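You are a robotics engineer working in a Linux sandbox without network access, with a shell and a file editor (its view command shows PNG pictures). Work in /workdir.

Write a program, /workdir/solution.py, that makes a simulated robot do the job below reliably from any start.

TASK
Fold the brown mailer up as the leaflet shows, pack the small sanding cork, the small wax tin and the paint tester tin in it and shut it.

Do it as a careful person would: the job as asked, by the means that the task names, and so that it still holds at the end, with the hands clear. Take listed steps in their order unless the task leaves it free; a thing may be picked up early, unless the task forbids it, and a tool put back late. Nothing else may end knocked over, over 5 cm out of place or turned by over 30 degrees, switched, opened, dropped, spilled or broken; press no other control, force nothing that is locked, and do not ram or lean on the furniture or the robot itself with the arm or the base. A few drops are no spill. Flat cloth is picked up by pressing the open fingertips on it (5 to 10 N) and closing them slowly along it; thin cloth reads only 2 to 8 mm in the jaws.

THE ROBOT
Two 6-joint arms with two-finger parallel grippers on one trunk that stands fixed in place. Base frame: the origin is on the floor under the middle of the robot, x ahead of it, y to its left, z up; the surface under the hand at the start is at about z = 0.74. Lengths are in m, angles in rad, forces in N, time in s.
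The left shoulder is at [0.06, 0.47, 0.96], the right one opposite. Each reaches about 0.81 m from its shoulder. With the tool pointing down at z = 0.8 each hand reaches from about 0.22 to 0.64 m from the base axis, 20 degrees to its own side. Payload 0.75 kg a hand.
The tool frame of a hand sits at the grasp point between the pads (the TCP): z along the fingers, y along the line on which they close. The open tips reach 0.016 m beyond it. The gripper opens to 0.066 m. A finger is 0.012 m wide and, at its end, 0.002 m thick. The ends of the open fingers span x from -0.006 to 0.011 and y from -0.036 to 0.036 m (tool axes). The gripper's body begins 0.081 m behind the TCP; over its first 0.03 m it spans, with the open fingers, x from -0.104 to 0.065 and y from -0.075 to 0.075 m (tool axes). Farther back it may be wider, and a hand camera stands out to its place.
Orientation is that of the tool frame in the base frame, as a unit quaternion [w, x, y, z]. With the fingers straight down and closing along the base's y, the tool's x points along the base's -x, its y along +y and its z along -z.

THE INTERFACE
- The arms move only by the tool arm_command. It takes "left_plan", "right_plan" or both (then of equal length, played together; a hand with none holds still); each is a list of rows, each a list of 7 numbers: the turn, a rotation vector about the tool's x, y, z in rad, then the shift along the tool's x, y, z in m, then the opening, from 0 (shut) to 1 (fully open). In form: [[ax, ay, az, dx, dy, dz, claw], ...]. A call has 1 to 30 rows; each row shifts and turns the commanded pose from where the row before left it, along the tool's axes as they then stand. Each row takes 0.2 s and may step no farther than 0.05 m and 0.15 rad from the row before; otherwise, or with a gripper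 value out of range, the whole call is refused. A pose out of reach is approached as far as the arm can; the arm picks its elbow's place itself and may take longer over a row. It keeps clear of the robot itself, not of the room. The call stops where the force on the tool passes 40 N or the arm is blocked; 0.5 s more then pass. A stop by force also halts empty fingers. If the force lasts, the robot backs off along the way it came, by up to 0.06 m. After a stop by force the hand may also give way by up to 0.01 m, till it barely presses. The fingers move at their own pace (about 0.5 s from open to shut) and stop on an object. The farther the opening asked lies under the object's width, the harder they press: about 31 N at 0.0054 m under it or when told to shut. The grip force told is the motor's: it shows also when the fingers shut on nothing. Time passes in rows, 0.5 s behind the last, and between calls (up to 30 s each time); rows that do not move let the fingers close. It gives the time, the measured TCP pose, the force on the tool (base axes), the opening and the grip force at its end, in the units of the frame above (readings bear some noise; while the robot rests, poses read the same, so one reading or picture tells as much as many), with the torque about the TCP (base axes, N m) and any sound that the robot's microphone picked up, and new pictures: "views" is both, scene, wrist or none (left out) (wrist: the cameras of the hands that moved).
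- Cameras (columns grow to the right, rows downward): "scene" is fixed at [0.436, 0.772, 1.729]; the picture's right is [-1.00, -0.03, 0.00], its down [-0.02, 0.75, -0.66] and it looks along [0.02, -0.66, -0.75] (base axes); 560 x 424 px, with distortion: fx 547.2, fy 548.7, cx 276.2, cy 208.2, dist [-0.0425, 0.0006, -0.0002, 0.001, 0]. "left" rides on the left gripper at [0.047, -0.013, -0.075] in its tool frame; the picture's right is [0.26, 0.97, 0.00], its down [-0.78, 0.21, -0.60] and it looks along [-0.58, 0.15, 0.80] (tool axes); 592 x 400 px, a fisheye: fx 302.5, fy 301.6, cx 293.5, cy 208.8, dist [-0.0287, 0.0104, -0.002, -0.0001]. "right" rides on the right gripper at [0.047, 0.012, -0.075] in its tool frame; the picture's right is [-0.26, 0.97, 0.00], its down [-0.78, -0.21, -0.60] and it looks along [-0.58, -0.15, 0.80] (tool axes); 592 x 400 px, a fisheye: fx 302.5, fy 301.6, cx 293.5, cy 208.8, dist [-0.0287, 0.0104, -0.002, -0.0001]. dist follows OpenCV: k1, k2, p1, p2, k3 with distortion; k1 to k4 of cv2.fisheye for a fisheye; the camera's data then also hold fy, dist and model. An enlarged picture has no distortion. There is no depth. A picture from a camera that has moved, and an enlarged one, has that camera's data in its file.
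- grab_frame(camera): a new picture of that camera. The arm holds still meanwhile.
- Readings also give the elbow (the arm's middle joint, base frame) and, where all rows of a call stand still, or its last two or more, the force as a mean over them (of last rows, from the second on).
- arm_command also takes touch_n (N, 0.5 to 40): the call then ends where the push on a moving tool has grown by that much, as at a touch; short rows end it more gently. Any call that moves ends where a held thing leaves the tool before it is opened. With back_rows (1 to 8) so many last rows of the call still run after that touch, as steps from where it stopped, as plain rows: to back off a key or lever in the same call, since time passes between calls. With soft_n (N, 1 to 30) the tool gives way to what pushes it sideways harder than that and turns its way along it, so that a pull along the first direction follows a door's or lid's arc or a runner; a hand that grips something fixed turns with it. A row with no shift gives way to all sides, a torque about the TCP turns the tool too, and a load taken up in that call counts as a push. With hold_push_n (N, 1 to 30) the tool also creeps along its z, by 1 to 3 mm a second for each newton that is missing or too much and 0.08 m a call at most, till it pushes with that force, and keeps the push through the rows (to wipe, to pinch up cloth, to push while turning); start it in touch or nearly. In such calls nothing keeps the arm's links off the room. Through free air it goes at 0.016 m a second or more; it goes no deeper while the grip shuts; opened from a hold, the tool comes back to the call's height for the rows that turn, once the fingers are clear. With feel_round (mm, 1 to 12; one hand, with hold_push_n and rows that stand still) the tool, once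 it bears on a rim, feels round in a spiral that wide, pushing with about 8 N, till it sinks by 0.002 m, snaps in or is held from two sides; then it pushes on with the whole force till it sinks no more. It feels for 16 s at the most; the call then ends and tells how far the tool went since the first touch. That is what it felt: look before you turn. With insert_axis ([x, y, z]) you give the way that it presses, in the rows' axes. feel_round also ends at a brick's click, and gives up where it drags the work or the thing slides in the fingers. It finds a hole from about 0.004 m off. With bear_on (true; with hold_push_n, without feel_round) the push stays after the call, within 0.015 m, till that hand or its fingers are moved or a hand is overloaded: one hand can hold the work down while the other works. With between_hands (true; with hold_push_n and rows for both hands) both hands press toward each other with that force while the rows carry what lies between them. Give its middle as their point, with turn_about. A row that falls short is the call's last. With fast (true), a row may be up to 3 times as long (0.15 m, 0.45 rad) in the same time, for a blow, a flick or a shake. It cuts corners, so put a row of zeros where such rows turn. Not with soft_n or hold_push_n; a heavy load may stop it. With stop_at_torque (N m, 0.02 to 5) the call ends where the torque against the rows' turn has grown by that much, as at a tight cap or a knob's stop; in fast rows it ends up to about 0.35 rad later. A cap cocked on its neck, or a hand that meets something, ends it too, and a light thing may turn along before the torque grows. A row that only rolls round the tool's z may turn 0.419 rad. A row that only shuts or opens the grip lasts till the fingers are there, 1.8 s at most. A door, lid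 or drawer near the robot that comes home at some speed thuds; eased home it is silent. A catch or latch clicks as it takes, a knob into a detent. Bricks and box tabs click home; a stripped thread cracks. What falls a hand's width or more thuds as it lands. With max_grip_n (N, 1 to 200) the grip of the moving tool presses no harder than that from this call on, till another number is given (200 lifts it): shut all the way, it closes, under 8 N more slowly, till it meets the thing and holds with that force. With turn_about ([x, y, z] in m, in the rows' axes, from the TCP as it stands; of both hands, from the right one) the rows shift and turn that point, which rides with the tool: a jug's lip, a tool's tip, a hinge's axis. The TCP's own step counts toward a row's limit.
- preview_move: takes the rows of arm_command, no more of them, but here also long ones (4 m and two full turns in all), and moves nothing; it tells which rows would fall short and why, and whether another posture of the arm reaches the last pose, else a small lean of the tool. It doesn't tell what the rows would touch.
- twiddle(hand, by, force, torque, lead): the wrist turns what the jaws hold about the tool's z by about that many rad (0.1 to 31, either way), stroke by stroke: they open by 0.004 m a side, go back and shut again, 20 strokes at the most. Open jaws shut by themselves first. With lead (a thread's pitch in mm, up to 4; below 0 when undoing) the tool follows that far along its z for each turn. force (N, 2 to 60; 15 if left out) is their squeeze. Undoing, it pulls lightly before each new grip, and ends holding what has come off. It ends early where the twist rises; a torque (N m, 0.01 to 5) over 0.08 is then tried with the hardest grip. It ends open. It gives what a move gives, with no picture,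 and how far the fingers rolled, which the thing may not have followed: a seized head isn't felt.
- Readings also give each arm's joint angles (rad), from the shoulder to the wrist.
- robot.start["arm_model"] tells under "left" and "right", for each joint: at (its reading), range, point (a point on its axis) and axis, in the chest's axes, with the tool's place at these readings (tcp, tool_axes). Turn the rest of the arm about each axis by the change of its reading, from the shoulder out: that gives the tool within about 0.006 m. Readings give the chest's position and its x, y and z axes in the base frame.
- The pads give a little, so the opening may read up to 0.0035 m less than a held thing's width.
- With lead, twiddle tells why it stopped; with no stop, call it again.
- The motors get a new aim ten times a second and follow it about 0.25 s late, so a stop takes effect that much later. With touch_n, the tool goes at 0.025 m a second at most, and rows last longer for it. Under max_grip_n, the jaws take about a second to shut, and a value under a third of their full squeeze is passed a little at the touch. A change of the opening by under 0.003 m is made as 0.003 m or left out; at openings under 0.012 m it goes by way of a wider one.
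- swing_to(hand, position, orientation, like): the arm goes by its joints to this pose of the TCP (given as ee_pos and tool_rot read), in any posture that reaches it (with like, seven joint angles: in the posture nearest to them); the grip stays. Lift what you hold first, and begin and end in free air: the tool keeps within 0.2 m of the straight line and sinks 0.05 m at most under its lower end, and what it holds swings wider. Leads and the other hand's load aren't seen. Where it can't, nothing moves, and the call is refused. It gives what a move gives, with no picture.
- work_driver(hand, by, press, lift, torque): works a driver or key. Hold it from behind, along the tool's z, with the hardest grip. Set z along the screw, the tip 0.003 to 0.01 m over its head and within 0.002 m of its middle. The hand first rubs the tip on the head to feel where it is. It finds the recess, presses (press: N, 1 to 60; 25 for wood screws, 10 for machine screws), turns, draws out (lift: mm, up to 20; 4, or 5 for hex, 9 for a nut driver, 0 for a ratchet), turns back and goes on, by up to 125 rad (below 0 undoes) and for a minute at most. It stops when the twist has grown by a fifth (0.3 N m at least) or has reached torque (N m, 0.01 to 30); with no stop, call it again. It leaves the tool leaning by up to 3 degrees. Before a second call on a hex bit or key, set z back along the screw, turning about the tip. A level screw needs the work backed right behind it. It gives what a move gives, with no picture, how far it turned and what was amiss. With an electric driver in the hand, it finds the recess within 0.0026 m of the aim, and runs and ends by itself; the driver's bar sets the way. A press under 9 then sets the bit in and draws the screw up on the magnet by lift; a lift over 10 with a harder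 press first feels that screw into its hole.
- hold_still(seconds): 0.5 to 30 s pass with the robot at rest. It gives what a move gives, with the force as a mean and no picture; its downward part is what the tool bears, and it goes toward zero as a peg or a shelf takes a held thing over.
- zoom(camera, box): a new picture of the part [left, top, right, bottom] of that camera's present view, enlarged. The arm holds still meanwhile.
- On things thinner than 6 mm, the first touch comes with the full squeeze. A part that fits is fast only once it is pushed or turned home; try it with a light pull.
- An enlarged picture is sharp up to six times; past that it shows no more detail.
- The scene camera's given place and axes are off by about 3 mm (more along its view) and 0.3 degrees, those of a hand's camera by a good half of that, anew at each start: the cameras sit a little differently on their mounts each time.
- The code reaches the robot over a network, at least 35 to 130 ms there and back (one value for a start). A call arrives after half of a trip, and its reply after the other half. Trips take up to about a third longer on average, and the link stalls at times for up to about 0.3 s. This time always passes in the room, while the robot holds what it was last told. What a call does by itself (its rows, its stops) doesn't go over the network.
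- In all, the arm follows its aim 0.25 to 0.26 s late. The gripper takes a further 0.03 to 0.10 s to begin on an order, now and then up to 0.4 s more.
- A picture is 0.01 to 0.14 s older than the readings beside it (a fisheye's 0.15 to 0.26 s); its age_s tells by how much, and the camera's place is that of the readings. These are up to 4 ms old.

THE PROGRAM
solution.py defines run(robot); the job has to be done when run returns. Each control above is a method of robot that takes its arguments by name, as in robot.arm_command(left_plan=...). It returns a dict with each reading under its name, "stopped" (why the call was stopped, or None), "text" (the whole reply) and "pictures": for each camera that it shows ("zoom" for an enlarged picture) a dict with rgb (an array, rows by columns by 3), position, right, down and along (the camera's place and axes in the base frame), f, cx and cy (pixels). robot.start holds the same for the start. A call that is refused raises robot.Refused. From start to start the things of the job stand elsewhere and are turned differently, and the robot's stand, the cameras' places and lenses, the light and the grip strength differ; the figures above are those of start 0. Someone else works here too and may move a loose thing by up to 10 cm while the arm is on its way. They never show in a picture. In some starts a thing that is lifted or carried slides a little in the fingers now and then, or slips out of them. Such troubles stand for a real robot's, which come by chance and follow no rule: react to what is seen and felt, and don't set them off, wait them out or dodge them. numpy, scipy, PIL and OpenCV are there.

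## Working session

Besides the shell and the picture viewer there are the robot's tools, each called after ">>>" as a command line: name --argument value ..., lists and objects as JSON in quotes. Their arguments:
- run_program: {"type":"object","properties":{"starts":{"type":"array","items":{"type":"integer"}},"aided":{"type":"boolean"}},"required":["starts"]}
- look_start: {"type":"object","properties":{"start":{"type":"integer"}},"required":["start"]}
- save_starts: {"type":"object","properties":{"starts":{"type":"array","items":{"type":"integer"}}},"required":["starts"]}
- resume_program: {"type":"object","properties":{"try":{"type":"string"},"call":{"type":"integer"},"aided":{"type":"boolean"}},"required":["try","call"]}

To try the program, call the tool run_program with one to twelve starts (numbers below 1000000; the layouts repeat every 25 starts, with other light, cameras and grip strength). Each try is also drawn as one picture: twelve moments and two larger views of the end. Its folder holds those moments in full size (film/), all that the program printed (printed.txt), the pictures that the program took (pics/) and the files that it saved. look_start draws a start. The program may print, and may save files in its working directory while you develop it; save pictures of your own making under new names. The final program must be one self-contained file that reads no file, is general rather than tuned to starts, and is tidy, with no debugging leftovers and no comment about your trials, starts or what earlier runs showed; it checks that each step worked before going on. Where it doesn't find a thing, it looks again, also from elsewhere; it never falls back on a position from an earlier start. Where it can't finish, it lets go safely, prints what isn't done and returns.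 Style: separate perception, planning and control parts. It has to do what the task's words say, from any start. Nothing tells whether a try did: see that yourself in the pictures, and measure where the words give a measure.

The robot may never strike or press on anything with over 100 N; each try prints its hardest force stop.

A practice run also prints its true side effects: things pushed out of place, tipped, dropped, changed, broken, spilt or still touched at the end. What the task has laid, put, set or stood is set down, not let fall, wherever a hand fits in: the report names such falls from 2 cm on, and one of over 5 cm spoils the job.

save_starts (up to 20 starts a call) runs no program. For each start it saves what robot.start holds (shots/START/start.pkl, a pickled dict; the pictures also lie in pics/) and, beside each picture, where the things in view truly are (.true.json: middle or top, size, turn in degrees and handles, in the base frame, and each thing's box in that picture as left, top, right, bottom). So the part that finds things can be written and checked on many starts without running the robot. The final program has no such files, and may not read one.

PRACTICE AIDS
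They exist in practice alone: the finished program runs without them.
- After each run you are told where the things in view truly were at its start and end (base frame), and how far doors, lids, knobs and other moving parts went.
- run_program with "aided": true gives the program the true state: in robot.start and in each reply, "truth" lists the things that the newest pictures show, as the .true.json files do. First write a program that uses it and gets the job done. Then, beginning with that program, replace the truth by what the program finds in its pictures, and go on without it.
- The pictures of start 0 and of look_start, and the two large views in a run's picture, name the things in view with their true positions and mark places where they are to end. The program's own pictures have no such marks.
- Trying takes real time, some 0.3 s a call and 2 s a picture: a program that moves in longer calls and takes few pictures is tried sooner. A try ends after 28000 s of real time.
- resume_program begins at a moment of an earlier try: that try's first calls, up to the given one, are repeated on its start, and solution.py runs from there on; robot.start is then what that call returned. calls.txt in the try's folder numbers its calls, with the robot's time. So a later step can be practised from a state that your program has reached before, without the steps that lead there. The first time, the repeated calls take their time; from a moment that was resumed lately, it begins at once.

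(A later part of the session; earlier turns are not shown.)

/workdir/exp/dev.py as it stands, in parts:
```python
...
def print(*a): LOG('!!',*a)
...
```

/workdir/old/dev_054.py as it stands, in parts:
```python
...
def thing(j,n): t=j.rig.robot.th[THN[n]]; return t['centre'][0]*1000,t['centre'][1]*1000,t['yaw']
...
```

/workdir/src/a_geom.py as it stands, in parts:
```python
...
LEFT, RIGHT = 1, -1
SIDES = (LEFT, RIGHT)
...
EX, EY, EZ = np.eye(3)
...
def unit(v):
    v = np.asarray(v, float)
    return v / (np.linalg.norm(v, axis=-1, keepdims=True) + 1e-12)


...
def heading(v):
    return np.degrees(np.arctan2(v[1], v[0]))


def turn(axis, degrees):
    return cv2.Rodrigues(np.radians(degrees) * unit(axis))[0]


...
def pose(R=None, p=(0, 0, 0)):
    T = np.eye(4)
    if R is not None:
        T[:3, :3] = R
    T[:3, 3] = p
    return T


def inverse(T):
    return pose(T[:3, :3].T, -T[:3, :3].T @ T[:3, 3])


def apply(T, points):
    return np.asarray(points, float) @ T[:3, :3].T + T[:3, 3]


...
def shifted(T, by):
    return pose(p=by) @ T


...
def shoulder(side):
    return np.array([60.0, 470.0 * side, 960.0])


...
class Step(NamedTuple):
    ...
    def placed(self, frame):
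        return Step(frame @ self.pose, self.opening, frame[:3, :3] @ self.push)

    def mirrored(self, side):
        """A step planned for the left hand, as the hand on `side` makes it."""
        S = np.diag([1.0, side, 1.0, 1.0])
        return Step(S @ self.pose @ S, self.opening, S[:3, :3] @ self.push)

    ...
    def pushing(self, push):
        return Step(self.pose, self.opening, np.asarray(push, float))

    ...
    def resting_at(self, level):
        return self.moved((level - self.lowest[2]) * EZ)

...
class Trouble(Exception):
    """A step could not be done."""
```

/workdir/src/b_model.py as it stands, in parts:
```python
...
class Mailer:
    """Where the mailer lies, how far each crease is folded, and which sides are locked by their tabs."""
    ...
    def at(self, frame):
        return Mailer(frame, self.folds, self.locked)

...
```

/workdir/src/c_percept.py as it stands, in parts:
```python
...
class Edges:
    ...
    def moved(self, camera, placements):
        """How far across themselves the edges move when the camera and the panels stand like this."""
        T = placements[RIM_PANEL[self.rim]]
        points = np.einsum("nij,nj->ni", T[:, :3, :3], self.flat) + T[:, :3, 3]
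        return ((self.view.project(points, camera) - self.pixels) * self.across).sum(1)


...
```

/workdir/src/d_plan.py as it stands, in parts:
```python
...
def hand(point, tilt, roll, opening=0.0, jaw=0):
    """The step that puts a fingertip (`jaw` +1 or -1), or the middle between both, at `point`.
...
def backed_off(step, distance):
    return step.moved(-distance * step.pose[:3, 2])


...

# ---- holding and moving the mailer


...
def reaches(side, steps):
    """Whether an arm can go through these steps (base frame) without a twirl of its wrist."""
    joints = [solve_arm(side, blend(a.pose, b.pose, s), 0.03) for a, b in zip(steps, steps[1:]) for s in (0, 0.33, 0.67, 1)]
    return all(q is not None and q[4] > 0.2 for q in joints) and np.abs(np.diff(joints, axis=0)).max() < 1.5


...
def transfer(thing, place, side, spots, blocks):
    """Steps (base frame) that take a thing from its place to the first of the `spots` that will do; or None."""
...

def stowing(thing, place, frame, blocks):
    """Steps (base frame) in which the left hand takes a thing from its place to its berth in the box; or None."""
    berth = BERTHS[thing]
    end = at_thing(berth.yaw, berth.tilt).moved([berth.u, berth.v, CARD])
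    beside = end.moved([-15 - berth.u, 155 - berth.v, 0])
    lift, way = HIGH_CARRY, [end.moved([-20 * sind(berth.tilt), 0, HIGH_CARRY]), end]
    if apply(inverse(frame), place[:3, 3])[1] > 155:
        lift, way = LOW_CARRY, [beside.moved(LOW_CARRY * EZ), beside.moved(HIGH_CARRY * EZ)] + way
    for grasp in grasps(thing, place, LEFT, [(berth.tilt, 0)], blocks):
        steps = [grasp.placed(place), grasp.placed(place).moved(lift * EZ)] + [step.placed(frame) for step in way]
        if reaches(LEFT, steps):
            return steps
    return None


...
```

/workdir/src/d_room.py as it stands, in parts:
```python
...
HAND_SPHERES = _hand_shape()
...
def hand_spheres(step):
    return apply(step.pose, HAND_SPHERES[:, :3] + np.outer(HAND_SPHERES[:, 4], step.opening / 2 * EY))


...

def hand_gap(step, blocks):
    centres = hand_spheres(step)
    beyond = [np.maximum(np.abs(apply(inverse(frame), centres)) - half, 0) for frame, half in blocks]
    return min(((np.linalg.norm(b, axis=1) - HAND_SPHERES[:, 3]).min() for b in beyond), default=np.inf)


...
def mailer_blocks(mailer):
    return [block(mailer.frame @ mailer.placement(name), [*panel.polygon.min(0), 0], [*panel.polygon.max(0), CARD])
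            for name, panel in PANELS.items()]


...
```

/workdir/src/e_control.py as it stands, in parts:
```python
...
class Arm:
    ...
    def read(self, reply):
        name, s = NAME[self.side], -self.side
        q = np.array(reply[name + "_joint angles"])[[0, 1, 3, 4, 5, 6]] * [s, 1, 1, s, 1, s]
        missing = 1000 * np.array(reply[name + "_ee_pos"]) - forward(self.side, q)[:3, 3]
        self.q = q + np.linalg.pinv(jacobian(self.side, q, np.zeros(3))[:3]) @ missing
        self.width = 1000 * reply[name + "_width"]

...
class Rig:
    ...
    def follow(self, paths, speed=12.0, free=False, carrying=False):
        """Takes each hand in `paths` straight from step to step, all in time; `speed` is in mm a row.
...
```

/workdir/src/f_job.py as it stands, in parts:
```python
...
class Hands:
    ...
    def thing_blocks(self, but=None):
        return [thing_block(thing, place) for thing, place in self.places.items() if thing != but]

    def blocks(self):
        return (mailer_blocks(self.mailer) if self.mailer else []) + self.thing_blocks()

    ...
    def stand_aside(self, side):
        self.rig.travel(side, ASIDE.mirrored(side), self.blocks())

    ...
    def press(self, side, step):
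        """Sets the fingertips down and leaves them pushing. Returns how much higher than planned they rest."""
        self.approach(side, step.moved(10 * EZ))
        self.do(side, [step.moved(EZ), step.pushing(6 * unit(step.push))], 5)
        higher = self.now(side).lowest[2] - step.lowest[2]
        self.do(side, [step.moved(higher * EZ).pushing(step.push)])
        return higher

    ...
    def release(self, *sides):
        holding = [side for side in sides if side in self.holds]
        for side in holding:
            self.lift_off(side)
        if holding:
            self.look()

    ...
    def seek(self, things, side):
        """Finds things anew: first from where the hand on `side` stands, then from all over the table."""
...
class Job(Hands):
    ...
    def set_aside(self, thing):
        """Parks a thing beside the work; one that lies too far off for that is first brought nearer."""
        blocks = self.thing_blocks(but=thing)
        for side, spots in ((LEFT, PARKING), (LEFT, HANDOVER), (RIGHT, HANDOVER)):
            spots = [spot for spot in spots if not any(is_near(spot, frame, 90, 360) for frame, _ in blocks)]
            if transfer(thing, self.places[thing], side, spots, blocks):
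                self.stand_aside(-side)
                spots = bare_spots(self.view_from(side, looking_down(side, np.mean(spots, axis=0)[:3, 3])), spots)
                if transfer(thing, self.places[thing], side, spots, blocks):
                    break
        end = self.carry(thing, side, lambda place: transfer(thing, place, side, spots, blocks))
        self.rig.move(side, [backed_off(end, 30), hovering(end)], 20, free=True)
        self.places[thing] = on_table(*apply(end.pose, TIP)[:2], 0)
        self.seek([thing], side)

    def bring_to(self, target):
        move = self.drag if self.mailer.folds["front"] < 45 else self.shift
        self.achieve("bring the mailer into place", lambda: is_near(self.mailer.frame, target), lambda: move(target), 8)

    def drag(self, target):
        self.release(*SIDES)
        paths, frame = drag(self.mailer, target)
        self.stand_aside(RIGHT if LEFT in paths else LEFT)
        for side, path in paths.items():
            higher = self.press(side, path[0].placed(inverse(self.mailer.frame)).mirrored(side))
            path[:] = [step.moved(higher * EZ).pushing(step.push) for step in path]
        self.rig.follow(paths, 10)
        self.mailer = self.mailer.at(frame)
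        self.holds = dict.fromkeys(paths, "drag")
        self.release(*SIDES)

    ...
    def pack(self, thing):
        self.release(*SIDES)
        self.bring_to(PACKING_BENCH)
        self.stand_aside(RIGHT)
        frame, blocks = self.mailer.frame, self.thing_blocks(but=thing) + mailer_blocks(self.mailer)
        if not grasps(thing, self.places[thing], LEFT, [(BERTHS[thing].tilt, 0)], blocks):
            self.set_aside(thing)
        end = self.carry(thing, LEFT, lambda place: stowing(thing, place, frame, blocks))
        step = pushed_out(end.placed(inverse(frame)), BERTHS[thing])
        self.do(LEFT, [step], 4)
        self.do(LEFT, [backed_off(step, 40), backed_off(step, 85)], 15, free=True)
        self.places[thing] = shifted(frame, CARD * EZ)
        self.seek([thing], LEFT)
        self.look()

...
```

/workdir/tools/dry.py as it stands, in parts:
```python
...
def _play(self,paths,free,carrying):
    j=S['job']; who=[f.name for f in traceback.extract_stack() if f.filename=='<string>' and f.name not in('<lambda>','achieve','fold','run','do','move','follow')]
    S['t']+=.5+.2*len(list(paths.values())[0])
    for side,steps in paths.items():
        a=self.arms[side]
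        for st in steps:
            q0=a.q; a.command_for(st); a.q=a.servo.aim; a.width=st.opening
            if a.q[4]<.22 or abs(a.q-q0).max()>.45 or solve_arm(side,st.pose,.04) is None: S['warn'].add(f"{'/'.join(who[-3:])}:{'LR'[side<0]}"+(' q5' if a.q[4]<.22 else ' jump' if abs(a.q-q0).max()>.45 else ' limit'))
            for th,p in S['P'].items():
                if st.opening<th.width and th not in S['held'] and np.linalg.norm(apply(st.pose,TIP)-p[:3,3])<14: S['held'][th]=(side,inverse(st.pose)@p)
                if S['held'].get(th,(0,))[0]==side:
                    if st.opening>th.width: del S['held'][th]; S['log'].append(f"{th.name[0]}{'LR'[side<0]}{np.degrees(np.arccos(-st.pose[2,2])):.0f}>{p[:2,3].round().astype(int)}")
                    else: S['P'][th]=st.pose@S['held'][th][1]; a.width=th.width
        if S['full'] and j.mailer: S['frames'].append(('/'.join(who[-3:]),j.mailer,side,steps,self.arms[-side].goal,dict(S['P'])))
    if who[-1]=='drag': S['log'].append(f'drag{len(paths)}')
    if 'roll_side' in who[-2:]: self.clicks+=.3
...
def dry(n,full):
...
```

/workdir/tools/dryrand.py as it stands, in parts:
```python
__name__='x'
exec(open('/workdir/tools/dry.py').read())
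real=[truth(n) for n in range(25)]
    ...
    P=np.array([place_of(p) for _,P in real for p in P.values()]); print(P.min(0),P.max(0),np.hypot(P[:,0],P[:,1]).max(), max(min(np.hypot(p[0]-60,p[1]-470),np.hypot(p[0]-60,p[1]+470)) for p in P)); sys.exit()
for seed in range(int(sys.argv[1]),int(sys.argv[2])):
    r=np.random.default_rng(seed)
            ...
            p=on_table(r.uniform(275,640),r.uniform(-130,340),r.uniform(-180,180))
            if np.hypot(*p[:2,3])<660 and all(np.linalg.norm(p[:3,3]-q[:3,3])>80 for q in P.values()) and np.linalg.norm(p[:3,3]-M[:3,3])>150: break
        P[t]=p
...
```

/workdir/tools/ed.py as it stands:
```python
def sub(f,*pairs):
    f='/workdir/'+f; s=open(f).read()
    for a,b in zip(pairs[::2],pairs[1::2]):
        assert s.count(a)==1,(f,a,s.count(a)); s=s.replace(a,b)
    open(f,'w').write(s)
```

```bash
cd /workdir && python3 - <<'EOF'
exec(open('/workdir/tools/ed.py').read())
sub('src/d_plan.py','''def stowing(thing, place, frame, blocks):''','''def drawn_in(thing, place, blocks):
    """For one hand, steps (base frame) that press on top of a far thing and draw it nearer; and where it gets to."""
    top = place[:3, 3] + thing.height * EZ
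    for length, side, swerve, tilt in product((120, 60), SIDES, (0, 25, -25, 50, -50), (45, 58)):
        to_shoulder = (shoulder(side) - top) * [1, 1, 0]
        way = turn(EZ, swerve) @ unit(to_shoulder)
        start = hand(np.zeros(3), tilt, 0, 20).resting_at(0).mirrored(side)
        start = start.placed(pose(turn(EZ, heading(to_shoulder) - 90 * side), top)).pushing(-6 * EZ)
        steps = [start] + [start.moved(along * way).pushing(3 * way - 6 * EZ) for along in range(30, length + 1, 30)]
        if (np.linalg.norm(to_shoulder) > 550 and reaches(side, [backed_off(start, 80)] + steps)
                and min(hand_gap(step, blocks) for step in steps[1:]) > thing.radius):
            return {side: steps}, shifted(place, length * way)
    raise Trouble(f"there is no way to move the {thing.name} from where it lies")


def stowing(thing, place, frame, blocks):''')
sub('src/f_job.py','''                if transfer(thing, self.places[thing], side, spots, blocks):
                    break
''','''                if transfer(thing, self.places[thing], side, spots, blocks):
                    break
        else:
            return self.draw_in(thing)
''',
'''    def bring_to(self, target):''','''    def draw_in(self, thing):
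        paths, place = drawn_in(thing, self.places[thing], self.thing_blocks(but=thing))
        self.slide(paths)
        self.places[thing] = place
        self.release(*SIDES)
        self.seek([thing], LEFT)

    def bring_to(self, target):''',
'''        self.stand_aside(RIGHT if LEFT in paths else LEFT)
        for side, path in paths.items():
            higher = self.press(side, path[0].placed(inverse(self.mailer.frame)).mirrored(side))
            path[:] = [step.moved(higher * EZ).pushing(step.push) for step in path]
        self.rig.follow(paths, 10)
        self.mailer = self.mailer.at(frame)
        self.holds = dict.fromkeys(paths, "drag")
''','''        self.slide(paths)
        self.mailer = self.mailer.at(frame)
''',
'''    # ---- holding
''','''    def slide(self, paths):
        """Presses on something flat and takes it along the hands' paths (base frame)."""
        self.stand_aside(RIGHT if LEFT in paths else LEFT)
        for side, path in paths.items():
            higher = self.press(side, path[0].placed(inverse(self.mailer.frame)).mirrored(side))
            path[:] = [step.moved(higher * EZ).pushing(step.push) for step in path]
        self.rig.follow(paths, 10)
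        self.holds = dict.fromkeys(paths, "sliding")

    # ---- holding
''')
sub('tools/dry.py',"    if who[-1]=='drag': S['log'].append(f'drag{len(paths)}')","""    if who[-2:]==['drag','slide']: S['log'].append(f'drag{len(paths)}')
    if who[-2:]==['draw_in','slide']:
        th=min(S['P'],key=lambda t:np.linalg.norm(S['P'][t][:3,3]-steps[0].lowest)); S['P'][th]=shifted(S['P'][th],(steps[-1].lowest-steps[0].lowest)*len(steps)/(len(steps)-1)); S['log'].append(f"DRAW{th.name[0]}{'LR'[side<0]}{np.degrees(np.arccos(-st.pose[2,2])):.0f}>{S['P'][th][:2,3].round().astype(int)}")""")
EOF
cat exp/dev.py; (python3 tools/dryrand.py 0 110 > /tmp/r1.txt & python3 tools/dryrand.py 110 220 > /tmp/r2.txt; wait); grep -h -B6 -A1 "FAIL\|CRASH" /tmp/r1.txt /tmp/r2.txt | cut -c1-220 | uniq; grep -h DRAW /tmp/r?.txt | cut -c1-260
```

```text
# ---- development helpers (never in the final program)
import pickle,os,time
T0=time.time()
np.set_printoptions(precision=1,suppress=True,linewidth=200)
class Spy:
    def __init__(s,robot,n0=0): s.r=robot; s.start=robot.start; s.Refused=robot.Refused; s.n=n0; s.last=robot.start; s.th={}; s.t=0; s._t(robot.start)
    def _t(s,r):
        s.t=int(r.get('t') or s.t)
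        for t in r.get('truth',[]):
            o=s.th.get(t['name'])
            if o and t['name'] in ('small sanding cork','small wax tin','paint tester tin','brown mailer') and r.get('left_width',0)>.06 and r.get('right_width',0)>.06 and np.linalg.norm(np.subtract(t['centre'],o['centre']))>.02: LOG('    JUMP',s.n,o['n'],t['name'],np.array(o['centre'])*1000,np.array(t['centre'])*1000,'hand',s.__dict__.get('_h'),np.array(r['left_ee_pos'])*1000)
        if 'left_ee_pos' in r: s._h=np.array(r['left_ee_pos'])*1000
        for t in r.get('truth',[]): s.th[t['name'].replace('brown mailer ','')]=dict(t,n=s.n)
    def __getattr__(s,k):
        def f(**kw):
            s.n+=1; r=getattr(s.r,k)(**kw); s.last=r; s._t(r)
            ex={a:b for a,b in r.items() if a not in('text','t','truth','pictures','stops so far') and not a.startswith(('stopped ','left_','right_','chest','left joints','right joints')) and b}
            if ex: LOG('  call',s.n,str(ex)[:190])
            return r
        return f
    def ang(s,*names):
        return ' '.join(f"{n}={s.th[n]['now']:.0f}{'' if s.th[n]['n']==s.n else '?'}" for n in (names or [k for k,v in s.th.items() if abs(v.get('now',0))>1]) if n in s.th)
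    def box(s):
        if 'brown mailer' not in s.th: return ''
        t=s.th['brown mailer']; b=np.r_[np.array(t['centre'])*1000,t['yaw'],t['tilt']]
        if abs(b-s.__dict__.get('_b',0)).max()<1.5: return ''
        s._b=b; return 'box %d %d %d yaw %d tilt %d'%tuple(b)
def LOG(*a):
    with open('log.txt','a') as f: f.write(' '.join(map(str,a))+'\n')
TN={'front':'front wall','back':'back wall','lid':'lid','tuck':'tuck flap'}
for _s in SIDES:
    for _a,_b in (('front ear',)*2,('back ear',)*2,('outer','outer wall'),('top','wall top'),('inner','inner wall'),('wing','lid wing')): TN[_a,_s]=NAME[_s]+' '+_b
def short(n): return n if isinstance(n,str) else ''.join(w[0] for w in n[0].split())+'LR'[n[1]<0]
def true_mailer(R):
    if 'brown mailer' not in R.th: return Mailer(BENCH)
    t=R.th['brown mailer']; return Mailer(on_table(t['centre'][0]*1000,t['centre'][1]*1000,t['yaw']+90),{k:R.th[v]['now'] for k,v in TN.items() if v in R.th})
def changes(R):
    old=R.__dict__.setdefault('_a',{}); o=[]
    for k,v in TN.items():
        if v in R.th and abs(R.th[v]['now']-old.get(k,0))>1: old[k]=R.th[v]['now']; o.append(f'{short(k)}={old[k]:.0f}')
    return ' '.join(o)+' '+R.box()
class _P(pickle.Pickler):
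    def persistent_id(s,o):
        if isinstance(o,Spy): return 'robot'
        if isinstance(o,type) and globals().get(o.__name__) is o and o.__module__==Rig.__module__: return o.__name__
def save(job,name):
    R=job.rig.robot
    with open(f'ck_{name}.pkl','wb') as f: _P(f).dump((R.n,R.th,job))
    pass
def restore(robot):
    import base64,io
    R=Spy(robot)
    class U(pickle.Unpickler):
        def persistent_load(s,p): return R if p=='robot' else globals()[p]
    q=np.array(robot.start['right_joint angles'])[[0,1,3,4,5,6]]
    R.n,th,job=min((U(io.BytesIO(base64.b64decode(c))).load() for c in CK.split()),key=lambda c:abs(c[2].rig.arms[RIGHT].q-q).sum()); R.th=th|R.th
    return job
SG=np.array([100,600,400,30,150,30.])
THN={CORK:'small sanding cork',WAX:'small wax tin',PAINT:'paint tester tin'}
G={}
def true_place(R,th):
    t=R.th.get(THN[th])
    return t and shifted(on_table(t['centre'][0]*1000,t['centre'][1]*1000,t['yaw']-90),EZ*(t['foot_top_z'][0]*1000-740))
def record(kind,views,**k):
    R=G['R']; V=[]
    for v in views: V.append({x:(y if x!='rgb' else cv2.imencode('.png',y)[1].tobytes()) for x,y in v.__dict__.items() if x in('rgb','arms','side','q','focal','centre','model','dist','frame','white')})
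    m=true_mailer(R); j=G['job']; c=j.rig.calibration
    pickle.dump(dict(k,kind=kind,views=V,frame=m.frame,folds=m.folds,th=R.th,n=R.n,prior=j.mailer and (j.mailer.frame,j.mailer.folds),holds=j.holds,places={t.name:p for t,p in j.places.items()},cal=({s:tuple(l) for s,l in c.arms.items()},c.scene)),open(f'rec_{R.n:04d}_{kind}.pkl','wb'))
def watch():
    o=dict(globals())
    def fb(views):
        r=o['find_blank'](views); record('blank',views); LOG('    blank',None if r is None else place_of(r),place_of(true_mailer(G['R']).frame)); return r
    def fm(views,m,loose):
        r=o['fit_mailer'](views,m,loose); R=G['R']; record('fit',views,loose=loose,expected=(m.frame,m.folds,m.locked),got=r and (r.frame,r.folds)); t=true_mailer(R)
        if r is None: LOG('    ??',R.n,'fit None',changes(R)); return r
        d=place_of(r.frame)-place_of(t.frame)-G.setdefault('gauge',0); fresh=lambda k:R.th.get(TN[k],{}).get('n',0)>=R.n-2
        bad=[f'{short(k)} {r.folds[k]:.0f}/{t.folds[k]:.0f}' for k in TN if fresh(k) and abs(r.folds[k]-t.folds[k])>4]
        if not R.th: LOG('    saw',R.n,place_of(r.frame).round(),*[f'{short(k)}={r.folds[k]:.0f}' for k in TN if abs(r.folds[k]-G.setdefault('f',{}).get(k,0))>3 or k in loose]); G['f']=r.folds
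        elif bad or abs(d).max()>2.5: LOG('    ??',R.n,'fit',d,*bad); G['gauge']+=d*[1,1,0]
        return r
    def ft(th,view):
        r,sure=o['find_thing'](th,view); record('thing',[view]); t=true_place(G['R'],th)
        if not sure or t is None or abs((place_of(r)-place_of(t)-G.get('gauge',0))[:2]).max()>7: LOG('    ?',G['R'].n,th.name,sure,None if r is None else place_of(r).round(),None if t is None else place_of(t).round())
        return r,sure
    def bs(view,spots): r=o['bare_spots'](view,spots); record('bare',[view],spots=spots); return r
    ref=Calibrator.refined
    def rf(s,views,frame):
        record('cal',views); r=ref(s,views,frame); LOG('    cal',len(views),len(s.sightings),*[(a.offsets*1000).round() for a in r.arms.values()]); return r
    Calibrator.refined=rf
    globals().update(find_blank=fb,fit_mailer=fm,find_thing=ft,bare_spots=bs)
def _hook():
    follow=Rig.follow
    def f(s,paths,*a,**k):
        try: follow(s,paths,*a,**k)
        finally:
            for side,steps in paths.items():
                R=s.robot; A=s.arms[side]; F=G['job'].mailer.frame; Q=F[:3,:3].T*np.array([[1],[side],[1]]); ch=changes(R)
                if ch.strip() or np.linalg.norm(A.miss)>4: LOG('   ',R.n,NAME[side][0],(Q@(apply(steps[-1].pose,TIP)-F[:3,3])).round().astype(int),'m',(Q@A.miss).round().astype(int),'f',(Q@(A.push+np.linalg.lstsq(jacobian(side,A.q)[:3].T/SG[:,None],A.servo.STIFFNESS*(A.servo.aim-A.q)/SG,rcond=None)[0])).round().astype(int),'w%.0f'%A.width,ch)
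    Rig.follow=f
    def wrap(name,ck):
        g=getattr(Job,name)
        def h(s,*a,**k):
            R=s.rig.robot
            if ck=='stage': s.stage=name
            if ck: save(s,'%04d'%R.n)
            LOG('#',R.n,name,*[getattr(x,'__name__',getattr(x,'name',x)) for x in a if not isinstance(x,np.ndarray)],'| t',R.t,'real',int(time.time()-T0),changes(R))
            return g(s,*a,**k)
        setattr(Job,name,h)
    for n in STAGES: wrap(n,'stage')
    for n in 'set_aside drag shift nip_ear raise_wall stand_wall_up turn_flap crimp_flap nip_side raise_side lock_side pack shut_lid'.split(): wrap(n,True)
    for n in ('let_go',): wrap(n,False)
    seek=Job.seek
    def sk(s,things,side):
        seek(s,things,side); R=s.rig.robot
        for th in things:
            t=R.th.get(THN[th])
            if t: LOG('    seen',th.name,np.array(t['centre'])*1000,t['yaw'],t['tilt'],'in box',apply(inverse(true_mailer(R).frame),np.array(t['centre'])*1000).round() if s.stage=='pack_things' else '')
    Job.seek=sk
STAGES='survey make_room fold_walls fold_ears fold_sides pack_things shut'.split()
_hook()
def print(*a): LOG('!!',*a)
def dev_run(robot,until=None,before=None):
    import traceback
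    if 'CK' in globals(): job=restore(robot)
    else: job=Job(Spy(robot)); job.stage='survey'; job.rig.scene.rgb=np.broadcast_to(np.zeros((),bool),job.rig.scene.rgb.shape[:2]+(0,))
    G.update(job=job,R=job.rig.robot)
    try:
        if before: before(job)
        for st in STAGES[STAGES.index(job.stage):]:
            getattr(job,st)()
            if st==until: break
        LOG('DONE',G['R'].n,G['R'].t,'real',int(time.time()-T0),changes(G['R'])); save(job,'%04d'%G['R'].n)
    except Exception: LOG('FAILED',G['R'].n,traceback.format_exc()[-700:])
seed 3 [ 257 -184  -21] [[543, -77, -39], [464, 72, 31], [544, 319, -78]] While trying to set the sanding cork aside: there is no way to move the sanding cork from where it lies.
While trying to set the sanding cork aside: there is no way to move the sanding cork from where it lies.
FAIL Unfinished('could not set the sanding cork aside')
3 t155 pics 46 cpu2 [13] pL0>[330 400] wL0>[330 500]
--
seed 16 [ 394 -185   11] [[587, -109, 109], [342, 197, -124], [527, 321, 175]] While trying to set the sanding cork aside: there is no way to move the sanding cork from where it lies.
While trying to set the sanding cork aside: there is no way to move the sanding cork from where it lies.
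FAIL Unfinished('could not set the sanding cork aside')
16 t140 pics 45 cpu2 [12] pL0>[330 400] wL0>[330 500]
--
seed 18 [346 -82 -43] [[629, 135, 52], [486, 93, -136], [389, 216, 147]] While trying to set the sanding cork aside: there is no way to move the sanding cork from where it lies.
While trying to set the sanding cork aside: there is no way to move the sanding cork from where it lies.
FAIL Unfinished('could not set the sanding cork aside')
18 t126 pics 41 cpu1 [12] pL0>[330 400] view_from/travel/_play:L limit
--
seed 31 [ 426 -326   -8] [[632, 12, 33], [430, -81, -77], [602, 113, 49]] While trying to set the sanding cork aside: there is no way to move the sanding cork from where it lies.
While trying to set the sanding cork aside: there is no way to move the sanding cork from where it lies.
FAIL Unfinished('could not set the sanding cork aside')
6 t133 pics 42 cpu1 [13] pL30>[330 400]
--
seed 38 [ 371 -250   48] [[615, -111, 121], [456, 76, -6], [324, -95, 85]] While trying to set the sanding cork aside: there is no way to move the sanding cork from where it lies.
While trying to set the sanding cork aside: there is no way to move the sanding cork from where it lies.
FAIL Unfinished('could not set the sanding cork aside')
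13 t159 pics 46 cpu1 [13] wL0>[330 400] pL15>[330 500]
--
seed 41 [ 476 -214   37] [[399, 162, 84], [589, 29, -25], [492, 329, 154]] 16 t220 pics 50 cpu1 [12, 13] pL0>[330 400] sL0>[330 500] wL30>[410 450]
seed 42 [ 454 -182   71] [[309, 329, 94], [562, -70, -18], [410, 306, 52]] 17 t247 pics 54 cpu2 [12, 13] sL0>[330 425] pL0>[330 525] wR15>[320  20] wL0>[410 475] set_aside/carry/_play:R limit view_from/travel/_play:L lim
seed 43 [ 419 -324  -38] [[489, -24, 91], [371, 67, -18], [388, 317, 122]] 18 t252 pics 54 cpu2 [13, 13] pL0>[330 400] wL0>[330 500] sL30>[410 450]
seed 44 [ 266 -247   13] [[334, 273, -121], [398, 189, 42], [624, 63, 158]] 19 t246 pics 54 cpu2 [13, 13] sL0>[330 400] wL0>[330 500] pL42>[410 450] drag/slide/_play:L limit release/lift_off/_play:L limit
seed 45 [ 396 -150  112] [[461, 236, 107], [492, 62, 62], [468, 323, -11]] 20 t250 pics 52 cpu1 [11, 13] pL0>[330 400] sL0>[330 500] wL0>[410 450] drag/slide/_play:L q5 set_aside/carry/_play:L limit
seed 46 [ 501 -309   99] [[462, 222, 137], [542, 233, -156], [313, 53, -63]] 21 t263 pics 54 cpu2 [13, 13] wL0>[330 400] sL0>[330 500] pL0>[410 450]
seed 47 [445 -69 -64] [[628, 21, -108], [588, 111, -115], [549, 243, 19]] FAIL Unfinished('could not set the sanding cork aside')
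22 t217 pics 51 cpu2 [12] pL0>[330 400] wL15>[330 500] lift_off/withdraw/_play:L q5
--
seed 58 [320 -23 -50] [[584, -64, -70], [470, -3, 162], [594, 92, 116]] While trying to set the sanding cork aside: there is no way to move the sanding cork from where it lies.
While trying to set the sanding cork aside: there is no way to move the sanding cork from where it lies.
FAIL Unfinished('could not set the sanding cork aside')
8 t167 pics 46 cpu2 [13] pL30>[330 400] wL15>[330 500]
--
seed 75 [501 -69 161] [[583, 59, 60], [403, 71, -116], [308, 263, -116]] While trying to set the sanding cork aside: there is no way to move the sanding cork from where it lies.
While trying to set the sanding cork aside: there is no way to move the sanding cork from where it lies.
FAIL Unfinished('could not set the sanding cork aside')
0 t143 pics 45 cpu1 [12] pL0>[330 400] wL0>[330 500]
--
seed 94 [319  10  -6] [[594, -64, -10], [327, 303, 2], [465, 103, 72]] While trying to set the sanding cork aside: there is no way to move the sanding cork from where it lies.
While trying to set the sanding cork aside: there is no way to move the sanding cork from where it lies.
FAIL Unfinished('could not set the sanding cork aside')
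19 t156 pics 46 cpu2 [13] wL0>[330 400] pL0>[330 500]
--
seed 100 [ 472 -125   -1] [[630, 150, 104], [633, 4, 47], [487, 152, 13]] While trying to set the wax tin aside: there is no way to move the wax tin from where it lies.
While trying to set the wax tin aside: there is no way to move the wax tin from where it lies.
FAIL Unfinished('could not set the wax tin aside')
0 t153 pics 46 cpu3 [13] pL0>[330 400] sL42>[330 500]
--
seed 102 [ 429 -173   23] [[638, -16, -141], [401, 236, 14], [334, 147, 81]] While trying to set the sanding cork aside: there is no way to move the sanding cork from where it lies.
While trying to set the sanding cork aside: there is no way to move the sanding cork from where it lies.
FAIL Unfinished('could not set the sanding cork aside')
2 t142 pics 45 cpu1 [12] wL0>[330 400] pL0>[330 500]
seed 103 [ 321 -259  -45] [[588, -81, -76], [516, 200, -22], [625, 15, -140]] While trying to set the sanding cork aside: there is no way to move the sanding cork from where it lies.
While trying to set the sanding cork aside: there is no way to move the sanding cork from where it lies.
FAIL Unfinished('could not set the sanding cork aside')
3 t158 pics 46 cpu2 [13] wL0>[330 400] pL48>[410 475] hover/travel/_play:L q5
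--
seed 106 [ 515 -325   55] [[627, -65, -63], [345, 21, -160], [507, -98, 171]] While trying to set the sanding cork aside: there is no way to move the sanding cork from where it lies.
While trying to set the sanding cork aside: there is no way to move the sanding cork from where it lies.
FAIL Unfinished('could not set the sanding cork aside')
6 t131 pics 42 cpu1 [13] wL0>[330 400]
seed 107 [ 418 -168   85] [[636, -51, 114], [359, -26, -165], [314, 205, 172]] While trying to set the sanding cork aside: there is no way to move the sanding cork from where it lies.
While trying to set the sanding cork aside: there is no way to move the sanding cork from where it lies.
FAIL Unfinished('could not set the sanding cork aside')
7 t146 pics 45 cpu1 [12] pL0>[330 400] wL0>[330 500]
seed 108 [ 478 -112  -45] [[601, 77, 43], [469, 131, -32], [320, 340, -113]] While trying to set the sanding cork aside: there is no way to move the sanding cork from where it lies.
While trying to set the sanding cork aside: there is no way to move the sanding cork from where it lies.
FAIL Unfinished('could not set the sanding cork aside')
8 t147 pics 46 cpu1 [13] pL0>[330 425] wL0>[330 525]
--
seed 123 [ 428 -321  -10] [[339, 252, 152], [462, -15, 117], [614, -21, 108]] 23 t280 pics 58 cpu3 [13, 13] sL0>[330 400] wL15>[330 500] pR42>[320  20] pL0>[410 450]
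seed 124 [458 -57  89] [[514, 311, -116], [369, 206, 2], [517, 200, -161]] 24 t250 pics 54 cpu1 [13, 13] sL0>[330 400] wL0>[330 500] pL0>[410 450]
seed 125 [ 477 -162  -25] [[312, 237, 103], [593, 21, -137], [498, 215, -101]] 0 t257 pics 54 cpu2 [13, 13] sL0>[330 400] pL0>[330 500] wL42>[410 450] view_from/travel/_play:L q5
seed 126 [ 384 -295 -143] [[313, 96, -116], [381, -76, 81], [448, 203, -60]] 1 t315 pics 60 cpu2 [13, 13] pL0>[330 400] sL0>[330 500] wL15>[410 450] drag/slide/_play:L q5 drag/slide/_play:R limit slide/press/_play:R limi
seed 127 [ 322 -129  113] [[340, 316, -26], [568, 18, 31], [429, 41, 135]] 2 t300 pics 57 cpu2 [13, 13] sL0>[330 400] pL0>[330 500] wL30>[410 450]
seed 128 [ 421 -170   -1] [[304, 146, 151], [583, 110, -31], [632, -108, -68]] 3 t249 pics 54 cpu2 [12, 13] sL0>[330 400] wL15>[330 500] pR30>[320  20] pL0>[410 450]
seed 129 [455 -55 -51] [[610, 5, -110], [627, -108, 48], [616, 222, 103]] FAIL Unfinished('could not set the sanding cork aside')
4 t194 pics 47 cpu1 [12] pL15>[330 400] lift_off/withdraw/_play:L q5 set_aside/carry/_play:L limit
--
seed 132 [ 472 -120  159] [[629, 7, 175], [350, 317, -178], [552, 160, -98]] While trying to set the sanding cork aside: there is no way to move the sanding cork from where it lies.
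While trying to set the sanding cork aside: there is no way to move the sanding cork from where it lies.
FAIL Unfinished('could not set the sanding cork aside')
7 t141 pics 45 cpu1 [12] wL0>[330 400] pL0>[330 500]
--
seed 139 [ 351 -132  -38] [[622, -89, 97], [359, 279, 93], [514, 331, -146]] While trying to set the sanding cork aside: there is no way to move the sanding cork from where it lies.
While trying to set the sanding cork aside: there is no way to move the sanding cork from where it lies.
FAIL Unfinished('could not set the sanding cork aside')
14 t153 pics 46 cpu2 [13] pL0>[330 400] wL0>[330 500]
--
seed 161 [366 -80 -22] [[364, 86, 14], [624, 181, 154], [546, -107, 128]] 11 t244 pics 53 cpu2 [11, 13] wL15>[330 400] sL0>[330 500] pR15>[320  20] pL0>[410 450]
seed 162 [ 408 -128  -12] [[337, 335, -164], [423, 102, -43], [377, 185, 13]] 12 t217 pics 50 cpu1 [12, 13] sL0>[330 425] pL0>[330 525] wL0>[410 475]
seed 163 [ 464 -330  107] [[366, 106, -47], [526, 300, -24], [344, 270, -40]] 13 t257 pics 54 cpu2 [13, 13] wL0>[330 400] pL0>[330 500] sL0>[410 450]
seed 164 [ 251 -212    5] [[339, 324, 12], [587, 180, 94], [437, 319, -58]] 14 t246 pics 54 cpu2 [13, 13] sL0>[330 400] pL0>[330 500] wL15>[410 450]
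seed 165 [ 479 -297  -27] [[567, 277, 4], [334, 196, 178], [306, 81, -168]] 15 t241 pics 53 cpu2 [12, 13] sL0>[330 400] wL0>[330 500] pL0>[410 450]
seed 166 [ 438 -279  -97] [[619, 186, -23], [329, 28, 157], [398, 322, -11]] 16 t281 pics 57 cpu3 [13, 13] pL0>[330 400] sL15>[330 500] wL0>[410 450]
seed 167 [ 461 -204    7] [[611, 14, 75], [460, 129, -139], [470, -9, -9]] FAIL Unfinished('could not set the sanding cork aside')
17 t190 pics 47 cpu1 [12] wL0>[330 400] draw_in/slide/_play:L q5 lift_off/withdraw/_play:L q5 release/lift_off/_play:L q5
--
seed 177 [ 371 -227   14] [[575, -51, 104], [282, 78, -142], [396, 333, -14]] While trying to set the sanding cork aside: there is no way to move the sanding cork from where it lies.
While trying to set the sanding cork aside: there is no way to move the sanding cork from where it lies.
FAIL Unfinished('could not set the sanding cork aside')
2 t148 pics 45 cpu2 [12] pL0>[330 400] wL0>[330 500]
--
seed 206 [ 480 -200  -64] [[600, -80, 125], [589, 165, 133], [563, 318, 141]] While trying to set the sanding cork aside: there is no way to move the sanding cork from where it lies.
While trying to set the sanding cork aside: there is no way to move the sanding cork from where it lies.
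FAIL Unfinished('could not set the sanding cork aside')
6 t144 pics 45 cpu1 [12] pL0>[330 400] wL15>[330 500]
<string>:31: RuntimeWarning: invalid value encountered in arccos
```

```bash
cd /workdir && cat > /tmp/lay4.py <<'EOF'
__name__='x'
exec(open('/workdir/tools/dry.py').read())
for d in range(480,801,20):
    top=shoulder(1)*[1,1,0]+[d,0,760]; row=[]
    for swing in (0,20):
        oks=[t for t in range(0,80,2) if reaches(1,[s:=hand(np.zeros(3),t,0,20).resting_at(0).placed(pose(turn(EZ,90-swing),top)),s])]
        row.append((min(oks),max(oks),len(oks)) if oks else None)
    print(d,*row)
EOF
python3 /tmp/lay4.py
```

```text
480 (0, 26, 14) (0, 64, 33)
500 (0, 28, 15) (0, 68, 35)
520 (0, 28, 15) (0, 72, 37)
540 (0, 30, 16) (0, 78, 40)
560 (0, 32, 17) (0, 78, 40)
580 (0, 34, 18) (0, 78, 40)
600 (4, 36, 17) (4, 78, 38)
620 (8, 38, 16) (10, 78, 35)
640 (14, 40, 14) (14, 78, 33)
660 (20, 42, 12) (22, 78, 29)
680 (26, 44, 10) (28, 78, 26)
700 (32, 46, 8) (36, 78, 22)
720 (42, 50, 5) (48, 70, 12)
740 None None
760 None None
780 None None
800 None None
```

```bash
cd /workdir && python3 - <<'EOF'
exec(open('/workdir/tools/ed.py').read())
sub('src/d_plan.py','''    for length, side, swerve, tilt in product((120, 60), SIDES, (0, 25, -25, 50, -50), (45, 58)):''','''    for length, tilt, side, swerve in product((120, 60), (36, 52), SIDES, (0, 25, -25, 50, -50)):''',
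"heading(to_shoulder) - 90 * side), top))","heading(to_shoulder) - 115 * side), top))")
sub('tools/dry.py',"who[-2:]==['drag','slide']","who[-3:-1]==['drag','slide']","who[-2:]==['draw_in','slide']","who[-3:-1]==['draw_in','slide']")
sub('tools/dryrand.py',"for seed in range(int(sys.argv[1]),int(sys.argv[2])):","for seed in (map(int,sys.argv[2:]) if sys.argv[1]=='s' else range(int(sys.argv[1]),int(sys.argv[2]))):")
EOF
(python3 tools/dryrand.py s 3 16 18 31 38 47 58 75 94 100 102 > /tmp/a.txt & python3 tools/dryrand.py s 103 106 107 108 129 132 139 167 177 206 > /tmp/b.txt; wait); cat /tmp/a.txt /tmp/b.txt | uniq | cut -c1-250
```

```text
seed 3 [ 257 -184  -21] [[543, -77, -39], [464, 72, 31], [544, 319, -78]] 3 t278 pics 59 cpu1 [13, 13] pL0>[330 400] wL0>[330 500] DRAWsR36>[ 442 -159] sR0>[320  20] sL0>[410 450] drag2 drag/slide/_play:R q5 press/approach/_play:R q5 slide/press/_pla
seed 16 [ 394 -185   11] [[587, -109, 109], [342, 197, -124], [527, 321, 175]] 16 t265 pics 58 cpu1 [12, 13] pL0>[330 400] wL0>[330 500] DRAWsR36>[ 479 -183] sR0>[320  20] sL0>[410 450] drag2
seed 18 [346 -82 -43] [[629, 135, 52], [486, 93, -136], [389, 216, 147]] 18 t244 pics 54 cpu1 [12, 13] pL0>[330 400] DRAWsL36>[518 201] sL0>[330 500] wL0>[410 450] drag2 view_from/travel/_play:L limit
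seed 31 [ 426 -326   -8] [[632, 12, 33], [430, -81, -77], [602, 113, 49]] While trying to set the sanding cork aside: there is no way to move the sanding cork from where it lies.
While trying to set the sanding cork aside: there is no way to move the sanding cork from where it lies.
FAIL Unfinished('could not set the sanding cork aside')
6 t133 pics 42 cpu1 [13] pL30>[330 400]
seed 38 [ 371 -250   48] [[615, -111, 121], [456, 76, -6], [324, -95, 85]] 13 t286 pics 59 cpu1 [13, 13] wL0>[330 400] pL15>[330 500] DRAWsR36>[ 506 -182] sR0>[320  20] sL0>[410 450] drag2 drag/slide/_play:L limit slide/press/_play:L limit
seed 47 [445 -69 -64] [[628, 21, -108], [588, 111, -115], [549, 243, 19]] While trying to set the sanding cork aside: there is no way to move the sanding cork from where it lies.
While trying to set the sanding cork aside: there is no way to move the sanding cork from where it lies.
FAIL Unfinished('could not set the sanding cork aside')
22 t145 pics 45 cpu2 [12] pL0>[330 400] wL15>[330 500]
seed 58 [320 -23 -50] [[584, -64, -70], [470, -3, 162], [594, 92, 116]] 8 t291 pics 59 cpu1 [13, 13] pL30>[330 400] wL15>[330 500] DRAWsR36>[ 482 -143] sR0>[320  20] sL0>[410 450] drag2
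seed 75 [501 -69 161] [[583, 59, 60], [403, 71, -116], [308, 263, -116]] 0 t274 pics 57 cpu2 [12, 13] pL0>[330 400] wL0>[330 500] DRAWsL36>[481 139] sL0>[410 450] drag2 drag2
seed 94 [319  10  -6] [[594, -64, -10], [327, 303, 2], [465, 103, 72]] 19 t277 pics 59 cpu1 [13, 13] wL0>[330 400] pL0>[330 500] DRAWsR36>[ 491 -142] sR0>[320  20] sL0>[410 450] drag2
seed 100 [ 472 -125   -1] [[630, 150, 104], [633, 4, 47], [487, 152, 13]] While trying to set the wax tin aside: there is no way to move the wax tin from where it lies.
While trying to set the wax tin aside: there is no way to move the wax tin from where it lies.
FAIL Unfinished('could not set the wax tin aside')
0 t153 pics 46 cpu2 [13] pL0>[330 400] sL42>[330 500]
seed 102 [ 429 -173   23] [[638, -16, -141], [401, 236, 14], [334, 147, 81]] While trying to set the sanding cork aside: there is no way to move the sanding cork from where it lies.
While trying to set the sanding cork aside: there is no way to move the sanding cork from where it lies.
FAIL Unfinished('could not set the sanding cork aside')
2 t142 pics 45 cpu1 [12] wL0>[330 400] pL0>[330 500]
seed 103 [ 321 -259  -45] [[588, -81, -76], [516, 200, -22], [625, 15, -140]] 3 t321 pics 62 cpu2 [13, 13] wL0>[330 400] pL48>[410 475] DRAWsR36>[ 483 -158] sR0>[320  20] sL0>[330 525] drag2 drag2 drag/slide/_play:R q5 hover/travel/_play:L q5 press/a
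seed 106 [ 515 -325   55] [[627, -65, -63], [345, 21, -160], [507, -98, 171]] 6 t333 pics 66 cpu2 [13, 13] wL0>[330 400] DRAWsR52>[ 617 -194] DRAWsR36>[ 500 -252] sR0>[320  20] sL0>[330 500] pL48>[410 450] drag1 drag2 drag/slide/_play:R q5
seed 107 [ 418 -168   85] [[636, -51, 114], [359, -26, -165], [314, 205, 172]] 7 t277 pics 58 cpu1 [12, 13] pL0>[330 400] wL0>[330 500] DRAWsR52>[ 531 -128] sR0>[320  20] sL0>[410 450] drag2
seed 108 [ 478 -112  -45] [[601, 77, 43], [469, 131, -32], [320, 340, -113]] 8 t270 pics 58 cpu2 [13, 13] pL0>[330 425] wL0>[330 525] DRAWsL36>[496 154] sL0>[410 475] drag2 drag2
seed 129 [455 -55 -51] [[610, 5, -110], [627, -108, 48], [616, 222, 103]] While trying to set the sanding cork aside: there is no way to move the sanding cork from where it lies.
While trying to set the sanding cork aside: there is no way to move the sanding cork from where it lies.
FAIL Unfinished('could not set the sanding cork aside')
4 t122 pics 41 cpu1 [12] pL15>[330 400] set_aside/carry/_play:L limit
seed 132 [ 472 -120  159] [[629, 7, 175], [350, 317, -178], [552, 160, -98]] While trying to set the sanding cork aside: there is no way to move the sanding cork from where it lies.
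While trying to set the sanding cork aside: there is no way to move the sanding cork from where it lies.
FAIL Unfinished('could not set the sanding cork aside')
7 t141 pics 45 cpu1 [12] wL0>[330 400] pL0>[330 500]
seed 139 [ 351 -132  -38] [[622, -89, 97], [359, 279, 93], [514, 331, -146]] 14 t279 pics 59 cpu1 [13, 13] pL0>[330 400] wL0>[330 500] DRAWsR36>[ 515 -161] sR0>[320  20] sL0>[410 450] drag2
seed 167 [ 461 -204    7] [[611, 14, 75], [460, 129, -139], [470, -9, -9]] 17 t244 pics 54 cpu1 [12, 13] wL0>[330 400] DRAWsL52>[511  96] sL0>[330 500] pL15>[410 450] drag2 drag/slide/_play:L q5
seed 177 [ 371 -227   14] [[575, -51, 104], [282, 78, -142], [396, 333, -14]] 2 t273 pics 58 cpu1 [12, 13] pL0>[330 400] wL0>[330 500] DRAWsR36>[ 474 -133] sR0>[320  20] sL0>[410 450] drag2
seed 206 [ 480 -200  -64] [[600, -80, 125], [589, 165, 133], [563, 318, 141]] 6 t328 pics 64 cpu3 [12, 13] pL0>[330 400] wL15>[330 500] DRAWsR36>[ 495 -156] sR0>[320  20] sL0>[410 450] drag2 drag2 drag2 drag/slide/_play:L q5 lift_off/withdraw/_play:L
```

```bash
cd /workdir && python3 - <<'EOF'
exec(open('/workdir/tools/ed.py').read())
s=open('/workdir/src/d_plan.py').read()
a=s.index('def drawn_in('); b=s.index('def stowing(')
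s=s[:a]+'''def remoteness(point):
    return min(np.linalg.norm((shoulder(side) - point)[:2]) for side in SIDES)


def drawn_in(thing, place, blocks):
    """For one hand, steps (base frame) that press on top of a far thing and draw it nearer; and where it gets to."""
    foot = place[:3, 3]
    ways = [length * turn(EZ, angle) @ EX for length in (60, 120) for angle in range(90, 271, 15)]
    ways = [way for way in ways if 450 < remoteness(foot + way) < remoteness(foot) - 15
            and spheres_gap(np.linspace(foot + way / 3, foot + way, 5), thing.radius, blocks) > 0]
    for way, side, tilt in product(sorted(ways, key=lambda way: remoteness(foot + way)), SIDES, (36, 52)):
        bearing = pose(turn(EZ, heading(shoulder(side) - foot) - 115 * side), foot)
        start = hand(np.zeros(3), tilt, 0, 20).resting_at(thing.height).mirrored(side).placed(bearing)
        steps = [start.moved(s * way).pushing(3 * unit(s * way) - 6 * EZ) for s in np.linspace(0, 1, 5)]
        if reaches(side, [backed_off(start, 80)] + steps) and min(hand_gap(step, blocks) for step in steps) > 5:
            return {side: steps}, shifted(place, way)
    raise Trouble(f"there is no way to move the {thing.name} from where it lies")


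'''+s[b:]
open('/workdir/src/d_plan.py','w').write(s)
sub('src/d_room.py','''def hand_gap(step, blocks):
    centres = hand_spheres(step)
    beyond = [np.maximum(np.abs(apply(inverse(frame), centres)) - half, 0) for frame, half in blocks]
    return min(((np.linalg.norm(b, axis=1) - HAND_SPHERES[:, 3]).min() for b in beyond), default=np.inf)
''','''def spheres_gap(centres, radii, blocks):
    beyond = [np.maximum(np.abs(apply(inverse(frame), centres)) - half, 0) for frame, half in blocks]
    return min(((np.linalg.norm(b, axis=1) - radii).min() for b in beyond), default=np.inf)


def hand_gap(step, blocks):
    return spheres_gap(hand_spheres(step), HAND_SPHERES[:, 3], blocks)
''')
sub('src/f_job.py',"drawn_in(thing, self.places[thing], self.thing_blocks(but=thing))","drawn_in(thing, self.places[thing], self.blocks(but=thing))",
'''    def blocks(self):
        return (mailer_blocks(self.mailer) if self.mailer else []) + self.thing_blocks()''','''    def blocks(self, but=None):
        return (mailer_blocks(self.mailer) if self.mailer else []) + self.thing_blocks(but)''',
"self.thing_blocks(but=thing) + mailer_blocks(self.mailer)","self.blocks(but=thing)")
sub('tools/dryrand.py',"np.linalg.norm(p[:3,3]-M[:3,3])>150","spheres_gap([p[:3,3]],t.radius,mailer_blocks(Mailer(M)))>5 and remoteness(p[:3,3])<712")
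EOF
(python3 tools/dryrand.py 0 120 > /tmp/r1.txt & python3 tools/dryrand.py 120 240 > /tmp/r2.txt; wait); cat /tmp/r1.txt /tmp/r2.txt | uniq | grep "FAIL\|CRASH\|While\|DRAW" | cut -c1-220
```

```text
seed 3 [ 257 -184  -21] [[543, -77, -39], [464, 72, 31], [544, 319, -78]] 3 t252 pics 55 cpu1 [13, 13] pL0>[330 400] wL0>[330 500] DRAWsR36>[419 -43] sL15>[410 450] drag2 drag/slide/_play:R q5 press/approach/_play:R q5 s
seed 18 [346 -82 -43] [[629, 135, 52], [389, 216, 147], [544, 186, 45]] 18 t242 pics 54 cpu1 [12, 13] wL0>[330 400] pL0>[330 500] DRAWsL36>[518 199] sL0>[410 450] drag2 view_from/travel/_play:L limit
seed 31 [ 426 -326   -8] [[602, 113, 49], [492, 181, 178], [486, -63, 69]] 6 t270 pics 58 cpu3 [13, 13] wL0>[330 400] DRAWsL36>[491 178] sL0>[330 500] pL30>[410 450] drag1 drag2
seed 49 [ 335 -126  -53] [[638, 109, -140], [537, 309, 25], [289, 270, -38]] 24 t273 pics 58 cpu2 [13, 13] wL0>[330 400] pL0>[330 500] DRAWsL36>[527 174] sL0>[410 450] drag2 drag2
seed 58 [320 -23 -50] [[584, -64, -70], [594, 92, 116], [548, 275, 65]] 8 t261 pics 55 cpu2 [13, 13] pL0>[330 400] wL30>[330 500] DRAWsR52>[550  60] sL30>[410 450] drag2
seed 78 [351 -11 121] [[585, -13, 77], [534, 278, -96], [616, 114, -75]] 3 t352 pics 65 cpu3 [13, 13] wL0>[330 400] pL30>[330 500] DRAWsR36>[ 521 -125] sR0>[320  20] sL0>[410 450] drag2 drag2 drag2 drag/slide/_play:R q5 
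seed 93 [ 422 -320  -21] [[640, -60, 70], [345, 309, -164], [390, -57, -35]] 18 t274 pics 58 cpu3 [13, 13] wL0>[330 400] pL15>[330 500] DRAWsR52>[510 -60] sL48>[430 400] drag1 drag2 set_aside/carry/_play:L limit
seed 103 [ 321 -259  -45] [[588, -81, -76], [516, 200, -22], [512, -38, -167]] 3 t317 pics 62 cpu2 [13, 13] wL0>[330 400] pL30>[330 500] DRAWsR36>[ 555 -206] sR0>[320  20] sL0>[410 450] drag2 drag2 drag/slide/_play:R q5 
seed 109 [388 -37 -61] [[634, 115, 60], [351, 227, 107], [625, -67, -19]] 9 t289 pics 60 cpu3 [11, 13] wL0>[330 400] DRAWsL36>[523 179] sL0>[330 500] pR42>[320  45] pL0>[410 450] drag2 drag2 drag/slide/_play:L limit set_
seed 139 [ 351 -132  -38] [[622, -89, 97], [359, 279, 93], [514, 331, -146]] 14 t277 pics 59 cpu2 [13, 13] pL0>[330 400] wL0>[330 500] DRAWsR36>[556 -72] sR42>[320 145] sL0>[410 450] drag2 set_aside/carry/_play:R jump se
seed 144 [ 460 -319    3] [[576, 103, -124], [342, 112, -120], [299, 248, -115]] 19 t229 pics 54 cpu2 [12, 13] pL0>[330 400] wL0>[330 500] DRAWsL36>[465 168] sL0>[410 450] drag1
<string>:31: RuntimeWarning: invalid value encountered in arccos
```

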